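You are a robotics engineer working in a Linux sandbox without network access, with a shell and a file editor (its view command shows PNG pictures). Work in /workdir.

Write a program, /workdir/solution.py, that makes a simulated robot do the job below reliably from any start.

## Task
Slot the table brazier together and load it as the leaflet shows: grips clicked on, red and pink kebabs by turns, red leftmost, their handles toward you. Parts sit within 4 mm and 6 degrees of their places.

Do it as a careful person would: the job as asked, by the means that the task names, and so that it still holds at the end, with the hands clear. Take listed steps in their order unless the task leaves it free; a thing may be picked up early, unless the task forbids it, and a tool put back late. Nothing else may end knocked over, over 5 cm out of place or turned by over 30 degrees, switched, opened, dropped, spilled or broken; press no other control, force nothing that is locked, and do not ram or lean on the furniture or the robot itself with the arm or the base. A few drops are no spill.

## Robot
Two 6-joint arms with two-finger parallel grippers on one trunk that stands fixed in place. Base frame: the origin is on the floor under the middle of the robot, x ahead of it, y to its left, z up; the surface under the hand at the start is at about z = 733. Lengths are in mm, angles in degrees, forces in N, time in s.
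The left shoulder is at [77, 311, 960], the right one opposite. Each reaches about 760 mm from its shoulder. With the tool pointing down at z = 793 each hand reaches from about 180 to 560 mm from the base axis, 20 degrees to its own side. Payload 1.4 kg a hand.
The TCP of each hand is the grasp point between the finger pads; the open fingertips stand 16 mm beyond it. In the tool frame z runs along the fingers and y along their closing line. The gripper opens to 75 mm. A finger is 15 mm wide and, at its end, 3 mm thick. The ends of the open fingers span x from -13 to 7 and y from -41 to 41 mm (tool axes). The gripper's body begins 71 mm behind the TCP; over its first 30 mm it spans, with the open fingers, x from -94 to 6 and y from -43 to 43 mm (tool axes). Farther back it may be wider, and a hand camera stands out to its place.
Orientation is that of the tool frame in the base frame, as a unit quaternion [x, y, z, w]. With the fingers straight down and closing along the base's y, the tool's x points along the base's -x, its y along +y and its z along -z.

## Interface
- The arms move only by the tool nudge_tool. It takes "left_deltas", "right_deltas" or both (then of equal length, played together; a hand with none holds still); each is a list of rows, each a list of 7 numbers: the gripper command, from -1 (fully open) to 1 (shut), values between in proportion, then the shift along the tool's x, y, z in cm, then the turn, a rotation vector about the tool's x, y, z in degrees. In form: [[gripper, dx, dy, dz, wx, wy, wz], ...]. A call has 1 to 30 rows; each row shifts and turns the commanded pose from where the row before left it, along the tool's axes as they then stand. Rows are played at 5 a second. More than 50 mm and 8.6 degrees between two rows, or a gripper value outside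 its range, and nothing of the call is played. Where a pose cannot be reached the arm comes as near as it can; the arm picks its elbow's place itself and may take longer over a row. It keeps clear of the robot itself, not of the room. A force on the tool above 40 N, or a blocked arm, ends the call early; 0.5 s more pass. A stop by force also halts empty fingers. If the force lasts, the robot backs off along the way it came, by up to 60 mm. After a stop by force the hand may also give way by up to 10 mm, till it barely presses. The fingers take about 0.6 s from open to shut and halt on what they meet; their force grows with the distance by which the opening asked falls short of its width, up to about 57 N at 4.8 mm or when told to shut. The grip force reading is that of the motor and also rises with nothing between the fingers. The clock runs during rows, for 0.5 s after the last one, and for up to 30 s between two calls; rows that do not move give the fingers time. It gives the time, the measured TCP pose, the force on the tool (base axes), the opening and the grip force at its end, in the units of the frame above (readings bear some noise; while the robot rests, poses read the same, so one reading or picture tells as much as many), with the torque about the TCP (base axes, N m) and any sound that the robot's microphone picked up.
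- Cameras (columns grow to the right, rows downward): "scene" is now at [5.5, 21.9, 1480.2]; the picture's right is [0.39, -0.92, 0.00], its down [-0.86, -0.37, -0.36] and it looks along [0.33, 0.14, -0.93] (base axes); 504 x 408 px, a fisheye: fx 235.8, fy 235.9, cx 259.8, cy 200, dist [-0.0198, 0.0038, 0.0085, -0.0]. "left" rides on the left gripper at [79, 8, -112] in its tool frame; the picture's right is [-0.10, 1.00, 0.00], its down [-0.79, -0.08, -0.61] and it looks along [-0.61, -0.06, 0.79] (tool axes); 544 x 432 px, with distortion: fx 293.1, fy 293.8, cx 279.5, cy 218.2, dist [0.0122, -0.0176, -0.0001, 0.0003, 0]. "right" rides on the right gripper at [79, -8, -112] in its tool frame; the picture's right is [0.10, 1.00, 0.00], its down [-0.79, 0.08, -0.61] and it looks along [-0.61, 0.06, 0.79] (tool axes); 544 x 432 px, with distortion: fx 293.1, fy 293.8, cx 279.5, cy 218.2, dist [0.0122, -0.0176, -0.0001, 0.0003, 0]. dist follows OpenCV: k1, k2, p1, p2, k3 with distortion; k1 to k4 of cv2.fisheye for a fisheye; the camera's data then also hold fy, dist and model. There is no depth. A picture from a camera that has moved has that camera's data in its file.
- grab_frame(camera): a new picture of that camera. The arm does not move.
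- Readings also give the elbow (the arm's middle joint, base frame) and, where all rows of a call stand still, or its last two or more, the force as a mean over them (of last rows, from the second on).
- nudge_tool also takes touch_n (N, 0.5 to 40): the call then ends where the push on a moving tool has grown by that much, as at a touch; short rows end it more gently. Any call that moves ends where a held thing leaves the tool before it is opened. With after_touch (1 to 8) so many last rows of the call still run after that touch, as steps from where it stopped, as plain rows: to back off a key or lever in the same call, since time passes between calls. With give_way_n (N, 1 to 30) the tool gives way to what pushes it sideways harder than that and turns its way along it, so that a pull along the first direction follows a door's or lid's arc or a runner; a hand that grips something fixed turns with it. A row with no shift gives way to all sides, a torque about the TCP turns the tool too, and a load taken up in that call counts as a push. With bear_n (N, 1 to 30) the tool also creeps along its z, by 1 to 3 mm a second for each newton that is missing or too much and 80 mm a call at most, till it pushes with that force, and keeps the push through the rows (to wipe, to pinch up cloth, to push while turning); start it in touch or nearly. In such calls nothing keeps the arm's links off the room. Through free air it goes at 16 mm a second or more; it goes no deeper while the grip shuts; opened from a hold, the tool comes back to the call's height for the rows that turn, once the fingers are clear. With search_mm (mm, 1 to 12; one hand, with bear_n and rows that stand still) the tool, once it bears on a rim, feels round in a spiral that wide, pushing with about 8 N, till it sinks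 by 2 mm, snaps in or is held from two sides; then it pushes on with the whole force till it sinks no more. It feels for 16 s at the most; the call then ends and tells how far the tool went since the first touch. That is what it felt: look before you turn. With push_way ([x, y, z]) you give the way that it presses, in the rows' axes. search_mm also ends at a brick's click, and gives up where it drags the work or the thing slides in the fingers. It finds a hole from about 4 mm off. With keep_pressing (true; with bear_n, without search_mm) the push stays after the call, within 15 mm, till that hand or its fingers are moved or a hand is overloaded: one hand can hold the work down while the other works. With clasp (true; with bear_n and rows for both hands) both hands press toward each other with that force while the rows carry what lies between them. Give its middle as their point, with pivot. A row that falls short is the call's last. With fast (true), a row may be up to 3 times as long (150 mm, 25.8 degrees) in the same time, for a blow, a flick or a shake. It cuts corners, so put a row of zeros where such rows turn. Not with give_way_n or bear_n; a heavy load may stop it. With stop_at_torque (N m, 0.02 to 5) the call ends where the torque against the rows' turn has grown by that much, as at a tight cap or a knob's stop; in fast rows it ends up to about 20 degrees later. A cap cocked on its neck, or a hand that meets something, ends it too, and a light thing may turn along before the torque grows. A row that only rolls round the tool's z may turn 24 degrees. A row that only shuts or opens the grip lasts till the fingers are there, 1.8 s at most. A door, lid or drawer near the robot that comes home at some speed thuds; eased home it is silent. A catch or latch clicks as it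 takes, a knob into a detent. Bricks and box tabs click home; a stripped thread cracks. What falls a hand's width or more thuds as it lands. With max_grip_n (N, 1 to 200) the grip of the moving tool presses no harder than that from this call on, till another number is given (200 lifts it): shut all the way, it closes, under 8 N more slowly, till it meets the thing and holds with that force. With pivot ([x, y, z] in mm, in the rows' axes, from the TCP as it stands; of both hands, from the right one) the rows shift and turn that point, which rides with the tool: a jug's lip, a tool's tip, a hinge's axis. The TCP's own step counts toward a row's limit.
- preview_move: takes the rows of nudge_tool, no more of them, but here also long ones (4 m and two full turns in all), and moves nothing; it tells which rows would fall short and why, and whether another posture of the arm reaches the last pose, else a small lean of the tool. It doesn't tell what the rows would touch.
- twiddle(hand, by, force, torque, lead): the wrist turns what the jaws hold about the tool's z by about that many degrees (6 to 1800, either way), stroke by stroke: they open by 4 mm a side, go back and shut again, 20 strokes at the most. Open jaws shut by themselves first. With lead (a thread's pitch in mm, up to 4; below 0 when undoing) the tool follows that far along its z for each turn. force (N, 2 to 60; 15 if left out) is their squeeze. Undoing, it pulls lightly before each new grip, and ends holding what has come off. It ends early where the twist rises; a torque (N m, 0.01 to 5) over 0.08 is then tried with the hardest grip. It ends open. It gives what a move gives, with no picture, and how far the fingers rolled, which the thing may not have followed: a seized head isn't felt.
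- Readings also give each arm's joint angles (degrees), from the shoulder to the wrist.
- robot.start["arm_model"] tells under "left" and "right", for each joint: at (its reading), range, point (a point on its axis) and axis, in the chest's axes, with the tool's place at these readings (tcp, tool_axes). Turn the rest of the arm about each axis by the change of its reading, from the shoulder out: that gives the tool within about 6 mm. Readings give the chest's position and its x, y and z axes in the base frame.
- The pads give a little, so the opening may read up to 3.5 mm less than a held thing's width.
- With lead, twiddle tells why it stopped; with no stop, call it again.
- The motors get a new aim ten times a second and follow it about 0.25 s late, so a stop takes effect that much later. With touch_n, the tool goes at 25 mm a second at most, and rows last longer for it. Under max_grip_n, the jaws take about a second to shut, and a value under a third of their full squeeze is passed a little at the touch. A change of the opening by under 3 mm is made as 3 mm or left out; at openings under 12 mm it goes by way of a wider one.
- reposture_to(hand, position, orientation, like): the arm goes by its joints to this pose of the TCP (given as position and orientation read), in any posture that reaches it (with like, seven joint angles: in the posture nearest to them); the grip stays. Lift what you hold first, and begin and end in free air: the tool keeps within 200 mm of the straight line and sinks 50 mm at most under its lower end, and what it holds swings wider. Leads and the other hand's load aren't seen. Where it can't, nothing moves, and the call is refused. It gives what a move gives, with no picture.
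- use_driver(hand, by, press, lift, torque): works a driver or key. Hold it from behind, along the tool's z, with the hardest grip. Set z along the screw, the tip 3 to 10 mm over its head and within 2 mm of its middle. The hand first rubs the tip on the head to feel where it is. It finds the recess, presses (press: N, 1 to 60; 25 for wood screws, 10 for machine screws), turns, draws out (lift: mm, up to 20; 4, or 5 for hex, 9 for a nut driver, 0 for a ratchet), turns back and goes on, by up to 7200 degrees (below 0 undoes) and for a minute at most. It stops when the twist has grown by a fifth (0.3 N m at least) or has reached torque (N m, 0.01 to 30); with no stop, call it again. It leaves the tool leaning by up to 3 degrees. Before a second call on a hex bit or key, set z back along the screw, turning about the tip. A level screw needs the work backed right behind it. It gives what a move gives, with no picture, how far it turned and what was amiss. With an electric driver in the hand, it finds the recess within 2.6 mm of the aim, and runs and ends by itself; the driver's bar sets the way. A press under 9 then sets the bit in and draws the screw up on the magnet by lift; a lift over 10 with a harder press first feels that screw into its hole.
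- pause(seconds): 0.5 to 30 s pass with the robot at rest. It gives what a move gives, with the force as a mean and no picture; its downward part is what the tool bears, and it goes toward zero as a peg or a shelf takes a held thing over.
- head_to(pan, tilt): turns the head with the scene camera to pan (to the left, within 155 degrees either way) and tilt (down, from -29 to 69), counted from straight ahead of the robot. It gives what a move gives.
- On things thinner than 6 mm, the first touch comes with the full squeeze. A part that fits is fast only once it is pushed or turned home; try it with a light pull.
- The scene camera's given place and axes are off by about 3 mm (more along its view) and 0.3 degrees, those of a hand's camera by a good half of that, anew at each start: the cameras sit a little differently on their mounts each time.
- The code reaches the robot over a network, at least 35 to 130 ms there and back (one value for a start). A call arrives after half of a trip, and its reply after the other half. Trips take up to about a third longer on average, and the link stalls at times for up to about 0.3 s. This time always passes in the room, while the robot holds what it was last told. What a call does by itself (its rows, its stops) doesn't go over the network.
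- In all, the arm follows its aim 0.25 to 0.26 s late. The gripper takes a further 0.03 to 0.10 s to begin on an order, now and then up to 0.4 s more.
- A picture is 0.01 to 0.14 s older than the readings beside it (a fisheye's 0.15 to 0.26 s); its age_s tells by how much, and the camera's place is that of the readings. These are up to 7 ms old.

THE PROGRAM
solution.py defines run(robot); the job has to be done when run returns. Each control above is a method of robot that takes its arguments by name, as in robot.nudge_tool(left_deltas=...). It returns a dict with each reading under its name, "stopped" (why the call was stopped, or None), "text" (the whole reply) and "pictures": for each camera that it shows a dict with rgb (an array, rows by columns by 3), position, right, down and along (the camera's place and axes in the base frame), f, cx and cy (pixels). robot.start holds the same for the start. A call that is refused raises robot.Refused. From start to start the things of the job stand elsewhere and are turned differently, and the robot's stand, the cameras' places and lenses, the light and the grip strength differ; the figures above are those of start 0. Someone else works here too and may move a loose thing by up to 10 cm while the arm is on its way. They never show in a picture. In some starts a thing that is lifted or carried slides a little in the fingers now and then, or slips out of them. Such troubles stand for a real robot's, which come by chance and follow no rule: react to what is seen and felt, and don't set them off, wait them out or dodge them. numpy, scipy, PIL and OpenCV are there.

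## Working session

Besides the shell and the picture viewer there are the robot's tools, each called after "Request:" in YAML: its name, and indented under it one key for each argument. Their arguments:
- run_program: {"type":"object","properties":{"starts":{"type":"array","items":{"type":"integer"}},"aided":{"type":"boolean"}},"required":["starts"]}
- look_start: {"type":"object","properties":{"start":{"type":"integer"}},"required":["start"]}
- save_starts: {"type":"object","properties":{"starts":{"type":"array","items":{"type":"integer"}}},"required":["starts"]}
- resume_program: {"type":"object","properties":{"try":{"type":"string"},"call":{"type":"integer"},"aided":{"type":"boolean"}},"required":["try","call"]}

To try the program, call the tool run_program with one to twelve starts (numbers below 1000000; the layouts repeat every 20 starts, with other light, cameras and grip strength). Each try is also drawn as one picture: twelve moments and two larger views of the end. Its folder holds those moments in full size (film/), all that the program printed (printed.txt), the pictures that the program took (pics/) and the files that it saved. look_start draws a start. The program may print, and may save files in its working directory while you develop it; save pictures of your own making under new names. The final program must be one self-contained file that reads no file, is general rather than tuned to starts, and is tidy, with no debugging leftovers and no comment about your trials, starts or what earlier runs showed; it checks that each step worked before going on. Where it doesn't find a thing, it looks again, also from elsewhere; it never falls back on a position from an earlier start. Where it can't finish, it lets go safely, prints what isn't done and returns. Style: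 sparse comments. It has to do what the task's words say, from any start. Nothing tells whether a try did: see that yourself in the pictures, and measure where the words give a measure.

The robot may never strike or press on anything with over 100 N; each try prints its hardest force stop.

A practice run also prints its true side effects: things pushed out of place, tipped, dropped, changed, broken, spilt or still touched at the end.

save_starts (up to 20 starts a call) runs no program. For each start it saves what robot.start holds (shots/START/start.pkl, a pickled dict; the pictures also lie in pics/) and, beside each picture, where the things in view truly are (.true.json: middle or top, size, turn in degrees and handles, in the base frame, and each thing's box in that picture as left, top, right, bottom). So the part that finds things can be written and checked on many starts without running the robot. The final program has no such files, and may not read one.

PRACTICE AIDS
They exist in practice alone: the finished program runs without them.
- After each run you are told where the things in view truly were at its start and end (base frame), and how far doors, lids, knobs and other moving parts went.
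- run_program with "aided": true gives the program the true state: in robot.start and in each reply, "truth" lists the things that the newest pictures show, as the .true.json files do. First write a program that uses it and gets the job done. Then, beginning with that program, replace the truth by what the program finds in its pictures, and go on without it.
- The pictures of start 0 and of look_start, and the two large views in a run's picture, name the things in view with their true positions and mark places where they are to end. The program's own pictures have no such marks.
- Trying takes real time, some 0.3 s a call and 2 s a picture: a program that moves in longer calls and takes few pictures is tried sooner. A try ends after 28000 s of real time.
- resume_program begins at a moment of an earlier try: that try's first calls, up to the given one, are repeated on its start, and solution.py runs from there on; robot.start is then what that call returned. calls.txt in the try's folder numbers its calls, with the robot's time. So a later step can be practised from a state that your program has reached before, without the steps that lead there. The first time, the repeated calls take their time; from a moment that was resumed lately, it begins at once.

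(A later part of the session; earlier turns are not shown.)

Request:
run_program:
  starts: [310,311,312,313,314,315,316,317,318,319]

```text
start 310: the program ran to its end; ended at 947 s after 499 calls; force stops 0; side effects: none; picture: runs/067_start310/film.png
truly, at the start (base frame, mm): brazier base middle [439.0, 113.0, 747.0], turned -93.0 degrees; brazier end plate middle [500.0, 430.0, 801.0], turned -90.0 degrees; notched side plate middle [390.0, 430.0, 776.0], turned -90.0 degrees; brazier end plate middle [652.0, 434.0, 795.0], turned 22.0 degrees; notched side plate middle [445.0, 430.0, 776.0], turned -90.0 degrees; coal grate middle [259.0, 447.0, 749.0], turned -89.0 degrees; charcoal briquette middle [264.0, 214.0, 749.0], turned -97.0 degrees; charcoal briquette middle [273.0, 75.0, 749.0], turned 124.0 degrees; lamb cube kebab middle [468.0, -134.0, 751.0], turned -96.0 degrees; minced kebab middle [459.0, -227.0, 751.0], turned -96.0 degrees; lamb cube kebab middle [463.0, -181.0, 751.0], turned -96.0 degrees; minced kebab middle [444.0, -368.0, 751.0], turned -96.0 degrees; lamb cube kebab middle [449.0, -321.0, 751.0], turned -96.0 degrees; minced kebab middle [454.0, -274.0, 751.0], turned -96.0 degrees; wooden carrying grip middle [269.0, -36.0, 739.0], turned -177.0 degrees; wooden carrying grip middle [249.0, -222.0, 739.0], turned 25.0 degrees
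truly, at the end (base frame, mm): brazier base middle [464.0, 92.0, 747.0], turned -87.0 degrees; brazier end plate middle [457.0, 214.0, 803.0], turned -177.0 degrees; notched side plate middle [399.0, 89.0, 808.0], turned 93.0 degrees; brazier end plate middle [470.0, -29.0, 803.0], turned 3.0 degrees; notched side plate middle [528.0, 95.0, 808.0], turned 93.0 degrees; coal grate middle [463.0, 93.0, 791.0], turned -87.0 degrees; charcoal briquette middle [467.0, 25.0, 795.0], turned -87.0 degrees; charcoal briquette middle [461.0, 160.0, 795.0], turned 93.0 degrees; lamb cube kebab middle [425.0, 185.0, 839.0], turned -87.0 degrees; minced kebab middle [426.0, 147.0, 839.0], turned -87.0 degrees; lamb cube kebab middle [427.0, 110.0, 839.0], turned -87.0 degrees; minced kebab middle [430.0, 72.0, 839.0], turned -87.0 degrees; lamb cube kebab middle [430.0, 34.0, 839.0], turned -87.0 degrees; minced kebab middle [435.0, -5.0, 839.0], turned -87.0 degrees; wooden carrying grip middle [457.0, 214.0, 863.0], turned -177.0 degrees; wooden carrying grip middle [470.0, -29.0, 863.0], turned 3.0 degrees
setback: lost sight of grip2
the brazier is assembled and loaded

start 311: the program ran to its end; ended at 1091 s after 564 calls; force stops 0; side effects: none; picture: runs/067_start311/film.png
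truly, at the start (base frame, mm): brazier base middle [528.0, 110.0, 747.0], turned -85.0 degrees; brazier end plate middle [550.0, 430.0, 801.0], turned -90.0 degrees; notched side plate middle [440.0, 430.0, 776.0], turned -90.0 degrees; brazier end plate middle [721.0, 449.0, 744.0], turned -101.0 degrees; notched side plate middle [495.0, 430.0, 776.0], turned -90.0 degrees; coal grate middle [322.0, 449.0, 749.0], turned -92.0 degrees; charcoal briquette middle [309.0, 240.0, 749.0], turned 96.0 degrees; charcoal briquette middle [371.0, 222.0, 749.0], turned -87.0 degrees; lamb cube kebab middle [520.0, -137.0, 751.0], turned -87.0 degrees; minced kebab middle [526.0, -230.0, 751.0], turned -87.0 degrees; lamb cube kebab middle [523.0, -183.0, 751.0], turned -87.0 degrees; minced kebab middle [534.0, -371.0, 751.0], turned -87.0 degrees; lamb cube kebab middle [531.0, -324.0, 751.0], turned -87.0 degrees; minced kebab middle [528.0, -277.0, 751.0], turned -87.0 degrees; wooden carrying grip middle [340.0, -25.0, 739.0], turned -153.0 degrees; wooden carrying grip middle [323.0, -174.0, 746.0], turned -101.0 degrees
truly, at the end (base frame, mm): brazier base middle [498.0, 85.0, 747.0], turned -81.0 degrees; brazier end plate middle [478.0, 206.0, 803.0], turned 9.0 degrees; notched side plate middle [434.0, 75.0, 808.0], turned 99.0 degrees; brazier end plate middle [517.0, -35.0, 803.0], turned -171.0 degrees; notched side plate middle [562.0, 96.0, 808.0], turned 99.0 degrees; coal grate middle [498.0, 86.0, 791.0], turned -81.0 degrees; charcoal briquette middle [507.0, 20.0, 795.0], turned 99.0 degrees; charcoal briquette middle [486.0, 153.0, 795.0], turned -81.0 degrees; lamb cube kebab middle [450.0, 174.0, 839.0], turned -81.0 degrees; minced kebab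 middle [467.0, 62.0, 839.0], turned -81.0 degrees; lamb cube kebab middle [461.0, 99.0, 839.0], turned -81.0 degrees; minced kebab middle [479.0, -13.0, 839.0], turned -81.0 degrees; lamb cube kebab middle [472.0, 24.0, 839.0], turned -81.0 degrees; minced kebab middle [455.0, 137.0, 839.0], turned -81.0 degrees; wooden carrying grip middle [517.0, -35.0, 863.0], turned 9.0 degrees; wooden carrying grip middle [478.0, 205.0, 863.0], turned 9.0 degrees
pink_kebab3 does not sit right
pink_kebab1 does not sit right
the brazier is assembled and loaded

start 312: the program ran to its end; ended at 1922 s after 887 calls; force stops 0; side effects: mangal minced broken; picture: runs/067_start312/film.png
truly, at the start (base frame, mm): brazier base middle [473.0, -1.0, 747.0], turned 86.0 degrees; brazier end plate middle [500.0, 330.0, 801.0], turned -90.0 degrees; notched side plate middle [390.0, 330.0, 776.0], turned -90.0 degrees; brazier end plate middle [668.0, 298.0, 744.0], turned 88.0 degrees; notched side plate middle [445.0, 330.0, 776.0], turned -90.0 degrees; coal grate middle [284.0, 351.0, 749.0], turned -91.0 degrees; charcoal briquette middle [241.0, 88.0, 749.0], turned 134.0 degrees; charcoal briquette middle [268.0, -118.0, 749.0], turned -50.0 degrees; lamb cube kebab middle [441.0, -228.0, 751.0], turned -87.0 degrees; minced kebab middle [446.0, -322.0, 751.0], turned -87.0 degrees; lamb cube kebab middle [444.0, -275.0, 751.0], turned -87.0 degrees; minced kebab middle [455.0, -462.0, 751.0], turned -87.0 degrees; lamb cube kebab middle [452.0, -415.0, 751.0], turned -87.0 degrees; minced kebab middle [449.0, -368.0, 751.0], turned -87.0 degrees; wooden carrying grip middle [230.0, -224.0, 739.0], turned -77.0 degrees; wooden carrying grip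 middle [239.0, -435.0, 739.0], turned 37.0 degrees
truly, at the end (base frame, mm): brazier base middle [412.0, 18.0, 747.0], turned 94.0 degrees; brazier end plate middle [403.0, 140.0, 803.0], turned -176.0 degrees; notched side plate middle [347.0, 13.0, 808.0], turned 94.0 degrees; brazier end plate middle [421.0, -103.0, 803.0], turned 4.0 degrees; notched side plate middle [477.0, 23.0, 808.0], turned 94.0 degrees; coal grate middle [413.0, 20.0, 791.0], turned -86.0 degrees; charcoal briquette middle [407.0, 86.0, 795.0], turned 94.0 degrees; charcoal briquette middle [417.0, -50.0, 795.0], turned 94.0 degrees; lamb cube kebab middle [382.0, -41.0, 839.0], turned -86.0 degrees; minced kebab middle [376.0, -4.0, 839.0], turned -85.0 degrees; lamb cube kebab middle [376.0, 35.0, 839.0], turned -86.0 degrees; minced kebab middle [373.0, 73.0, 839.0], turned -86.0 degrees; lamb cube kebab middle [370.0, 110.0, 839.0], turned -86.0 degrees; minced kebab middle [378.0, -80.0, 839.0], turned -85.0 degrees; wooden carrying grip middle [403.0, 140.0, 863.0], turned -175.0 degrees; wooden carrying grip middle [421.0, -103.0, 863.0], turned 5.0 degrees
setback: lost sight of grip2
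setback: lost sight of grip2
pink_kebab2 does not sit right
setback: pink_kebab2 has slipped out of the fingers
setback: missed pink_kebab2
setback: missed pink_kebab2
setback: missed pink_kebab2
setback: missed pink_kebab2
setback: missed pink_kebab2
setback: missed pink_kebab2
setback: missed pink_kebab2
not done: pink_kebab2

start 313: the program ran to its end; ended at 972 s after 493 calls; force stops 0; side effects: none; picture: runs/067_start313/film.png
truly, at the start (base frame, mm): brazier base middle [493.0, 84.0, 747.0], turned -91.0 degrees; brazier end plate middle [484.0, 408.0, 801.0], turned 87.0 degrees; notched side plate middle [390.0, 430.0, 776.0], turned -90.0 degrees; brazier end plate middle [690.0, 450.0, 744.0], turned -127.0 degrees; notched side plate middle [445.0, 430.0, 776.0], turned -90.0 degrees; coal grate middle [263.0, 472.0, 749.0], turned -86.0 degrees; charcoal briquette middle [304.0, 217.0, 749.0], turned -64.0 degrees; charcoal briquette middle [312.0, -7.0, 749.0], turned 77.0 degrees; lamb cube kebab middle [471.0, -147.0, 751.0], turned -84.0 degrees; minced kebab middle [481.0, -240.0, 751.0], turned -84.0 degrees; lamb cube kebab middle [476.0, -194.0, 751.0], turned -84.0 degrees; minced kebab middle [494.0, -381.0, 751.0], turned -84.0 degrees; lamb cube kebab middle [490.0, -334.0, 751.0], turned -84.0 degrees; minced kebab middle [485.0, -287.0, 751.0], turned -84.0 degrees; wooden carrying grip middle [231.0, -12.0, 739.0], turned 81.0 degrees; wooden carrying grip middle [278.0, -148.0, 746.0], turned -64.0 degrees
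truly, at the end (base frame, mm): brazier base middle [477.0, 70.0, 747.0], turned -91.0 degrees; brazier end plate middle [480.0, 192.0, 803.0], turned -1.0 degrees; notched side plate middle [413.0, 71.0, 808.0], turned 89.0 degrees; brazier end plate middle [475.0, -52.0, 803.0], turned 179.0 degrees; notched side plate middle [543.0, 69.0, 808.0], turned 89.0 degrees; coal grate middle [479.0, 70.0, 791.0], turned -91.0 degrees; charcoal briquette middle [476.0, 2.0, 795.0], turned -91.0 degrees; charcoal briquette middle [478.0, 138.0, 795.0], turned 88.0 degrees; lamb cube kebab middle [447.0, 166.0, 839.0], turned -91.0 degrees; minced kebab middle [443.0, 51.0, 839.0], turned -91.0 degrees; lamb cube kebab middle [441.0, 13.0, 839.0], turned -91.0 degrees; minced kebab middle [444.0, 128.0, 839.0], turned -91.0 degrees; lamb cube kebab middle [444.0, 90.0, 839.0], turned -91.0 degrees; minced kebab middle [440.0, -24.0, 839.0], turned -91.0 degrees; wooden carrying grip middle [475.0, -51.0, 863.0], turned -1.0 degrees; wooden carrying grip middle [480.0, 192.0, 863.0], turned -2.0 degrees
the brazier is assembled and loaded

start 314: the program ran to its end; ended at 937 s after 487 calls; force stops 0; side effects: none; picture: runs/067_start314/film.png
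truly, at the start (base frame, mm): brazier base middle [507.0, 110.0, 747.0], turned -88.0 degrees; brazier end plate middle [550.0, 430.0, 801.0], turned -90.0 degrees; notched side plate middle [440.0, 430.0, 776.0], turned -90.0 degrees; brazier end plate middle [605.0, 430.0, 801.0], turned -90.0 degrees; notched side plate middle [495.0, 430.0, 776.0], turned -90.0 degrees; coal grate middle [337.0, 403.0, 749.0], turned -88.0 degrees; charcoal briquette middle [317.0, 172.0, 749.0], turned 111.0 degrees; charcoal briquette middle [330.0, -14.0, 749.0], turned 30.0 degrees; lamb cube kebab middle [495.0, -148.0, 751.0], turned -92.0 degrees; minced kebab middle [492.0, -242.0, 751.0], turned -92.0 degrees; lamb cube kebab middle [493.0, -195.0, 751.0], turned -92.0 degrees; minced kebab middle [488.0, -383.0, 751.0], turned -92.0 degrees; lamb cube kebab middle [489.0, -336.0, 751.0], turned -92.0 degrees; minced kebab middle [491.0, -289.0, 751.0], turned -92.0 degrees; wooden carrying grip middle [304.0, -167.0, 739.0], turned 66.0 degrees; wooden carrying grip middle [281.0, -275.0, 746.0], turned -63.0 degrees
truly, at the end (base frame, mm): brazier base middle [502.0, 81.0, 747.0], turned -77.0 degrees; brazier end plate middle [475.0, 200.0, 803.0], turned 12.0 degrees; notched side plate middle [438.0, 67.0, 808.0], turned 102.0 degrees; brazier end plate middle [528.0, -38.0, 803.0], turned -168.0 degrees; notched side plate middle [565.0, 94.0, 808.0], turned 102.0 degrees; coal grate middle [504.0, 80.0, 791.0], turned -77.0 degrees; charcoal briquette middle [488.0, 147.0, 795.0], turned 102.0 degrees; charcoal briquette middle [516.0, 14.0, 795.0], turned -78.0 degrees; lamb cube kebab middle [446.0, 165.0, 839.0], turned -78.0 degrees; minced kebab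 middle [455.0, 129.0, 839.0], turned -77.0 degrees; lamb cube kebab middle [464.0, 92.0, 839.0], turned -77.0 degrees; minced kebab middle [487.0, -19.0, 839.0], turned -78.0 degrees; lamb cube kebab middle [480.0, 18.0, 839.0], turned -77.0 degrees; minced kebab middle [473.0, 56.0, 839.0], turned -78.0 degrees; wooden carrying grip middle [528.0, -38.0, 863.0], turned -168.0 degrees; wooden carrying grip middle [475.0, 200.0, 863.0], turned 12.0 degrees
setback: lost sight of base
the brazier is assembled and loaded

start 315: the program ran to its end; ended at 1087 s after 611 calls; force stops 0; side effects: none; picture: runs/067_start315/film.png
truly, at the start (base frame, mm): brazier base middle [516.0, 77.0, 747.0], turned -172.0 degrees; brazier end plate middle [550.0, 380.0, 801.0], turned -90.0 degrees; notched side plate middle [440.0, 380.0, 776.0], turned -90.0 degrees; brazier end plate middle [681.0, 407.0, 744.0], turned -63.0 degrees; notched side plate middle [495.0, 380.0, 776.0], turned -90.0 degrees; coal grate middle [327.0, 332.0, 749.0], turned 90.0 degrees; charcoal briquette middle [292.0, 134.0, 749.0], turned 95.0 degrees; charcoal briquette middle [303.0, -223.0, 749.0], turned 88.0 degrees; lamb cube kebab middle [487.0, -159.0, 751.0], turned -74.0 degrees; minced kebab middle [513.0, -250.0, 751.0], turned -74.0 degrees; lamb cube kebab middle [500.0, -205.0, 751.0], turned -74.0 degrees; minced kebab middle [551.0, -386.0, 751.0], turned -74.0 degrees; lamb cube kebab middle [539.0, -340.0, 751.0], turned -74.0 degrees; minced kebab middle [526.0, -295.0, 751.0], turned -74.0 degrees; wooden carrying grip middle [285.0, -68.0, 739.0], turned -127.0 degrees; wooden carrying grip middle [264.0, -321.0, 746.0], turned -91.0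 degrees
truly, at the end (base frame, mm): brazier base middle [510.0, 66.0, 747.0], turned -84.0 degrees; brazier end plate middle [496.0, 187.0, 803.0], turned -174.0 degrees; notched side plate middle [445.0, 59.0, 808.0], turned 96.0 degrees; brazier end plate middle [524.0, -55.0, 803.0], turned 6.0 degrees; notched side plate middle [575.0, 73.0, 808.0], turned 97.0 degrees; coal grate middle [510.0, 67.0, 791.0], turned 96.0 degrees; charcoal briquette middle [502.0, 134.0, 795.0], turned 96.0 degrees; charcoal briquette middle [516.0, 0.0, 795.0], turned 96.0 degrees; lamb cube kebab middle [474.0, 81.0, 839.0], turned -84.0 degrees; minced kebab middle [478.0, 43.0, 839.0], turned -84.0 degrees; lamb cube kebab middle [465.0, 156.0, 839.0], turned -84.0 degrees; minced kebab middle [471.0, 120.0, 839.0], turned -84.0 degrees; lamb cube kebab middle [481.0, 5.0, 839.0], turned -84.0 degrees; minced kebab middle [486.0, -32.0, 839.0], turned -83.0 degrees; wooden carrying grip middle [496.0, 187.0, 863.0], turned -173.0 degrees; wooden carrying grip middle [524.0, -55.0, 863.0], turned 6.0 degrees
setback: lost sight of grip2
the brazier is assembled and loaded

start 316: the program ran to its end; ended at 1007 s after 528 calls; force stops 0; side effects: none; picture: runs/067_start316/film.png
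truly, at the start (base frame, mm): brazier base middle [531.0, 50.0, 747.0], turned -94.0 degrees; brazier end plate middle [663.0, 390.0, 749.0], turned 91.0 degrees; notched side plate middle [440.0, 380.0, 776.0], turned -90.0 degrees; brazier end plate middle [620.0, 496.0, 759.0], turned -89.0 degrees; notched side plate middle [495.0, 380.0, 776.0], turned -90.0 degrees; coal grate middle [322.0, 345.0, 749.0], turned -86.0 degrees; charcoal briquette middle [305.0, 74.0, 749.0], turned 28.0 degrees; charcoal briquette middle [359.0, -66.0, 749.0], turned -111.0 degrees; lamb cube kebab middle [493.0, -205.0, 751.0], turned -78.0 degrees; minced kebab middle [512.0, -297.0, 751.0], turned -78.0 degrees; lamb cube kebab middle [503.0, -251.0, 751.0], turned -78.0 degrees; minced kebab middle [540.0, -435.0, 751.0], turned -78.0 degrees; lamb cube kebab middle [531.0, -389.0, 751.0], turned -78.0 degrees; minced kebab middle [521.0, -343.0, 751.0], turned -78.0 degrees; wooden carrying grip middle [280.0, -121.0, 746.0], turned -99.0 degrees; wooden carrying grip middle [292.0, -287.0, 746.0], turned -64.0 degrees
truly, at the end (base frame, mm): brazier base middle [505.0, 65.0, 747.0], turned -80.0 degrees; brazier end plate middle [526.0, -55.0, 804.0], turned 10.0 degrees; notched side plate middle [441.0, 53.0, 808.0], turned 100.0 degrees; brazier end plate middle [483.0, 184.0, 803.0], turned 10.0 degrees; notched side plate middle [569.0, 76.0, 808.0], turned 100.0 degrees; coal grate middle [505.0, 67.0, 791.0], turned -80.0 degrees; charcoal briquette middle [492.0, 132.0, 795.0], turned -80.0 degrees; charcoal briquette middle [518.0, -2.0, 795.0], turned -80.0 degrees; lamb cube kebab middle [480.0, 2.0, 839.0], turned -80.0 degrees; minced kebab middle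 [476.0, 39.0, 839.0], turned -80.0 degrees; lamb cube kebab middle [467.0, 77.0, 839.0], turned -80.0 degrees; minced kebab middle [462.0, 114.0, 839.0], turned -80.0 degrees; lamb cube kebab middle [455.0, 153.0, 839.0], turned -80.0 degrees; minced kebab middle [489.0, -35.0, 839.0], turned -80.0 degrees; wooden carrying grip middle [483.0, 184.0, 863.0], turned 10.0 degrees; wooden carrying grip middle [526.0, -55.0, 863.0], turned 11.0 degrees
pink_kebab1 does not sit right
the brazier is assembled and loaded

start 317: the program ran to its end; ended at 1105 s after 579 calls; force stops 0; side effects: none; picture: runs/067_start317/film.png
truly, at the start (base frame, mm): brazier base middle [491.0, 90.0, 747.0], turned -86.0 degrees; brazier end plate middle [586.0, 415.0, 768.0], turned 89.0 degrees; notched side plate middle [390.0, 430.0, 776.0], turned -90.0 degrees; brazier end plate middle [666.0, 442.0, 744.0], turned -91.0 degrees; notched side plate middle [445.0, 430.0, 776.0], turned -90.0 degrees; coal grate middle [283.0, 458.0, 749.0], turned 71.0 degrees; charcoal briquette middle [303.0, 169.0, 749.0], turned 125.0 degrees; charcoal briquette middle [253.0, 55.0, 749.0], turned 5.0 degrees; lamb cube kebab middle [447.0, -130.0, 751.0], turned -90.0 degrees; minced kebab middle [447.0, -224.0, 751.0], turned -90.0 degrees; lamb cube kebab middle [447.0, -177.0, 751.0], turned -90.0 degrees; minced kebab middle [448.0, -365.0, 751.0], turned -90.0 degrees; lamb cube kebab middle [448.0, -318.0, 751.0], turned -90.0 degrees; minced kebab middle [448.0, -271.0, 751.0], turned -90.0 degrees; wooden carrying grip middle [240.0, -21.0, 739.0], turned 140.0 degrees; wooden carrying grip middle [241.0, -164.0, 739.0], turned 149.0 degrees
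truly, at the end (base frame, mm): brazier base middle [491.0, 90.0, 747.0], turned -86.0 degrees; brazier end plate middle [482.0, 211.0, 803.0], turned -176.0 degrees; notched side plate middle [426.0, 85.0, 808.0], turned 94.0 degrees; brazier end plate middle [499.0, -31.0, 804.0], turned -176.0 degrees; notched side plate middle [555.0, 95.0, 809.0], turned 94.0 degrees; coal grate middle [492.0, 91.0, 791.0], turned 94.0 degrees; charcoal briquette middle [485.0, 158.0, 795.0], turned 94.0 degrees; charcoal briquette middle [494.0, 23.0, 795.0], turned -86.0 degrees; lamb cube kebab middle [449.0, 183.0, 839.0], turned -86.0 degrees; minced kebab middle [457.0, 68.0, 839.0], turned -86.0 degrees; lamb cube kebab middle [454.0, 106.0, 839.0], turned -86.0 degrees; minced kebab middle [462.0, -8.0, 839.0], turned -86.0 degrees; lamb cube kebab middle [460.0, 30.0, 839.0], turned -86.0 degrees; minced kebab middle [451.0, 145.0, 839.0], turned -86.0 degrees; wooden carrying grip middle [482.0, 211.0, 863.0], turned -176.0 degrees; wooden carrying grip middle [499.0, -31.0, 863.0], turned -176.0 degrees
the brazier is assembled and loaded

start 318: the program ran to its end; ended at 1190 s after 653 calls; force stops 0; side effects: none; picture: runs/067_start318/film.png
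truly, at the start (base frame, mm): brazier base middle [562.0, 18.0, 747.0], turned -91.0 degrees; brazier end plate middle [600.0, 330.0, 801.0], turned -90.0 degrees; notched side plate middle [490.0, 330.0, 776.0], turned -90.0 degrees; brazier end plate middle [717.0, 358.0, 753.0], turned -88.0 degrees; notched side plate middle [545.0, 330.0, 776.0], turned -90.0 degrees; coal grate middle [369.0, 251.0, 749.0], turned -95.0 degrees; charcoal briquette middle [370.0, 94.0, 749.0], turned 175.0 degrees; charcoal briquette middle [379.0, -13.0, 749.0], turned -48.0 degrees; lamb cube kebab middle [528.0, -222.0, 751.0], turned -95.0 degrees; minced kebab middle [520.0, -316.0, 751.0], turned -95.0 degrees; lamb cube kebab middle [524.0, -269.0, 751.0], turned -95.0 degrees; minced kebab middle [508.0, -457.0, 751.0], turned -95.0 degrees; lamb cube kebab middle [512.0, -410.0, 751.0], turned -95.0 degrees; minced kebab middle [516.0, -363.0, 751.0], turned -95.0 degrees; wooden carrying grip middle [319.0, -190.0, 739.0], turned 95.0 degrees; wooden carrying grip middle [328.0, -313.0, 746.0], turned -76.0 degrees
truly, at the end (base frame, mm): brazier base middle [458.0, 3.0, 747.0], turned -82.0 degrees; brazier end plate middle [442.0, 124.0, 803.0], turned -172.0 degrees; notched side plate middle [394.0, -6.0, 808.0], turned 98.0 degrees; brazier end plate middle [476.0, -117.0, 803.0], turned -172.0 degrees; notched side plate middle [523.0, 13.0, 808.0], turned 98.0 degrees; coal grate middle [459.0, 4.0, 791.0], turned -82.0 degrees; charcoal briquette middle [449.0, 71.0, 795.0], turned 98.0 degrees; charcoal briquette middle [468.0, -66.0, 795.0], turned 97.0 degrees; lamb cube kebab middle [432.0, -57.0, 839.0], turned -82.0 degrees; minced kebab middle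 [418.0, 55.0, 839.0], turned -82.0 degrees; lamb cube kebab middle [412.0, 93.0, 839.0], turned -82.0 degrees; minced kebab middle [436.0, -96.0, 839.0], turned -82.0 degrees; lamb cube kebab middle [421.0, 18.0, 839.0], turned -82.0 degrees; minced kebab middle [437.0, -19.0, 839.0], turned -82.0 degrees; wooden carrying grip middle [476.0, -117.0, 863.0], turned 8.0 degrees; wooden carrying grip middle [442.0, 124.0, 863.0], turned 8.0 degrees
pink_kebab2 does not sit right
the brazier is assembled and loaded

start 319: the program ran to its end; ended at 1101 s after 544 calls; force stops 0; side effects: none; picture: runs/067_start319/film.png
truly, at the start (base frame, mm): brazier base middle [527.0, 58.0, 747.0], turned -93.0 degrees; brazier end plate middle [550.0, 380.0, 801.0], turned -90.0 degrees; notched side plate middle [440.0, 380.0, 776.0], turned -90.0 degrees; brazier end plate middle [688.0, 409.0, 744.0], turned -76.0 degrees; notched side plate middle [495.0, 380.0, 776.0], turned -90.0 degrees; coal grate middle [319.0, 430.0, 749.0], turned -88.0 degrees; charcoal briquette middle [360.0, -56.0, 749.0], turned 69.0 degrees; charcoal briquette middle [299.0, 97.0, 749.0], turned 174.0 degrees; lamb cube kebab middle [504.0, -218.0, 751.0], turned -84.0 degrees; minced kebab middle [514.0, -312.0, 751.0], turned -84.0 degrees; lamb cube kebab middle [509.0, -265.0, 751.0], turned -84.0 degrees; minced kebab middle [528.0, -452.0, 751.0], turned -84.0 degrees; lamb cube kebab middle [523.0, -405.0, 751.0], turned -84.0 degrees; minced kebab middle [519.0, -358.0, 751.0], turned -84.0 degrees; wooden carrying grip middle [308.0, -206.0, 739.0], turned 64.0 degrees; wooden carrying grip middle [273.0, -313.0, 746.0], turned -94.0 degrees
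truly, at the end (base frame, mm): brazier base middle [490.0, 39.0, 747.0], turned -88.0 degrees; brazier end plate middle [488.0, 161.0, 803.0], turned -178.0 degrees; notched side plate middle [425.0, 38.0, 808.0], turned 91.0 degrees; brazier end plate middle [493.0, -82.0, 803.0], turned 2.0 degrees; notched side plate middle [556.0, 41.0, 808.0], turned 91.0 degrees; coal grate middle [491.0, 41.0, 791.0], turned -89.0 degrees; charcoal briquette middle [489.0, 107.0, 795.0], turned 91.0 degrees; charcoal briquette middle [492.0, -28.0, 795.0], turned 92.0 degrees; lamb cube kebab middle [455.0, -18.0, 839.0], turned -88.0 degrees; minced kebab middle [459.0, -56.0, 839.0], turned -89.0 degrees; lamb cube kebab middle [453.0, 58.0, 839.0], turned -89.0 degrees; minced kebab middle [453.0, 95.0, 839.0], turned -89.0 degrees; lamb cube kebab middle [451.0, 133.0, 839.0], turned -88.0 degrees; minced kebab middle [456.0, 19.0, 839.0], turned -89.0 degrees; wooden carrying grip middle [493.0, -82.0, 863.0], turned 2.0 degrees; wooden carrying grip middle [488.0, 161.0, 863.0], turned 2.0 degrees
the brazier is assembled and loaded
```

```bash
cd /workdir; cp solution.py bak/solution_066.py; grep -n "#" solution.py | cut -c1-150; echo ---; grep -nE "open\(|pickle|truth|np\.load|imread|imwrite|np\.save|os\.|sys\.|time\.sleep|print\(" solution.py | cut -c1-160; python3 -m pyflakes solution.py 2>&1 | head
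```

```text
23:# ---------------------------------------------------------------- geometry
110:# ---------------------------------------------------------------- arm
168:# ---------------------------------------------------------------- shapes
170:# Log brightness, log red/green and log green/blue, relative to the table top.
385:# A skewer that has fallen may lie with its blade on edge.
388:# Corners of the finger on the +y side, with its pad at y = 0.
417:# ---------------------------------------------------------------- belief
605:# ---------------------------------------------------------------- vision
609:# Brightness, hue and saturation, weighted so that shadows count for little.
857:# ---------------------------------------------------------------- search
1090:    # Within the dark brazier, a thing shows by its smooth faces and by edges that are not the brazier's own.
1095:    # Bare metal mirrors the room, so it may have any colour but that of the known things; it may also cover some.
1141:    # A briquette is the same on each of its six faces; how a kebab is rolled hardly shows.
1224:        # A row of notches also fits fairly well one notch farther along.
1286:# ---------------------------------------------------------------- motion
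1582:# ---------------------------------------------------------------- looking
1864:# ---------------------------------------------------------------- grasps
1952:    # Mince dents under any grip that could hold the skewer level by its handle. It rolls square to the pads.
2063:# ---------------------------------------------------------------- handling
2316:                # The support rocks in its sockets; the part takes it along to where it stands upright.
2350:# ---------------------------------------------------------------- job
2380:# A skewer that is on edge is let go at a slant, from where it tips flat.
2535:                # Pushed by a hand that leans much, a part locks in its guides.
---
2711:    def reopen(self):
2717:                print(f"{name} does not sit right")
2732:        self.reopen()
2740:        self.reopen()
2835:                print(f"setback: {trouble}")
2842:        print("not done: " + ", ".join(left) if left else "the brazier is assembled and loaded")
python3.13: No module named pyflakes
```

```bash
cd /workdir/dev; python3 measure.py <<'EOF'
310: 464 92 747 -87; 457 214 803 -177; 399 89 808 93; 470 -29 803 3; 528 95 808 93; 463 93 791 -87; 467 25 795 -87; 461 160 795 93; 425 185 839 -87; 426 147 839 -87; 427 110 839 -87; 430 72 839 -87; 430 34 839 -87; 435 -5 839 -87; 457 214 863 -177; 470 -29 863 3
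311: 498 85 747 -81; 478 206 803 9; 434 75 808 99; 517 -35 803 -171; 562 96 808 99; 498 86 791 -81; 507 20 795 99; 486 153 795 -81; 450 174 839 -81; 467 62 839 -81; 461 99 839 -81; 479 -13 839 -81; 472 24 839 -81; 455 137 839 -81; 517 -35 863 9; 478 205 863 9
312: 412 18 747 94; 403 140 803 -176; 347 13 808 94; 421 -103 803 4; 477 23 808 94; 413 20 791 -86; 407 86 795 94; 417 -50 795 94; 382 -41 839 -86; 376 -4 839 -85; 376 35 839 -86; 373 73 839 -86; 370 110 839 -86; 378 -80 839 -85; 403 140 863 -175; 421 -103 863 5
313: 477 70 747 -91; 480 192 803 -1; 413 71 808 89; 475 -52 803 179; 543 69 808 89; 479 70 791 -91; 476 2 795 -91; 478 138 795 88; 447 166 839 -91; 443 51 839 -91; 441 13 839 -91; 444 128 839 -91; 444 90 839 -91; 440 -24 839 -91; 475 -51 863 -1; 480 192 863 -2
314: 502 81 747 -77; 475 200 803 12; 438 67 808 102; 528 -38 803 -168; 565 94 808 102; 504 80 791 -77; 488 147 795 102; 516 14 795 -78; 446 165 839 -78; 455 129 839 -77; 464 92 839 -77; 487 -19 839 -78; 480 18 839 -77; 473 56 839 -78; 528 -38 863 -168; 475 200 863 12
315: 510 66 747 -84; 496 187 803 -174; 445 59 808 96; 524 -55 803 6; 575 73 808 97; 510 67 791 96; 502 134 795 96; 516 0 795 96; 474 81 839 -84; 478 43 839 -84; 465 156 839 -84; 471 120 839 -84; 481 5 839 -84; 486 -32 839 -83; 496 187 863 -173; 524 -55 863 6
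316: 505 65 747 -80; 526 -55 804 10; 441 53 808 100; 483 184 803 10; 569 76 808 100; 505 67 791 -80; 492 132 795 -80; 518 -2 795 -80; 480 2 839 -80; 476 39 839 -80; 467 77 839 -80; 462 114 839 -80; 455 153 839 -80; 489 -35 839 -80; 483 184 863 10; 526 -55 863 11
317: 491 90 747 -86; 482 211 803 -176; 426 85 808 94; 499 -31 804 -176; 555 95 809 94; 492 91 791 94; 485 158 795 94; 494 23 795 -86; 449 183 839 -86; 457 68 839 -86; 454 106 839 -86; 462 -8 839 -86; 460 30 839 -86; 451 145 839 -86; 482 211 863 -176; 499 -31 863 -176
318: 458 3 747 -82; 442 124 803 -172; 394 -6 808 98; 476 -117 803 -172; 523 13 808 98; 459 4 791 -82; 449 71 795 98; 468 -66 795 97; 432 -57 839 -82; 418 55 839 -82; 412 93 839 -82; 436 -96 839 -82; 421 18 839 -82; 437 -19 839 -82; 476 -117 863 8; 442 124 863 8
319: 490 39 747 -88; 488 161 803 -178; 425 38 808 91; 493 -82 803 2; 556 41 808 91; 491 41 791 -89; 489 107 795 91; 492 -28 795 92; 455 -18 839 -88; 459 -56 839 -89; 453 58 839 -89; 453 95 839 -89; 451 133 839 -88; 456 19 839 -89; 493 -82 863 2; 488 161 863 2
EOF
```

```text
310 worst 2.2 mm (red), 0 deg
311 worst 2.8 mm (briq), 0 deg
312 worst 6.2 mm (pink), 1 deg
313 worst 3.1 mm (red), 1 deg
314 worst 2.2 mm (grate), 1 deg
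315 worst 2.7 mm (pink), 1 deg
316 worst 2.4 mm (pink), 1 deg
317 worst 2.0 mm (briq), 0 deg
318 worst 11.1 mm (pink), 1 deg
319 worst 2.2 mm (grate), 1 deg
```

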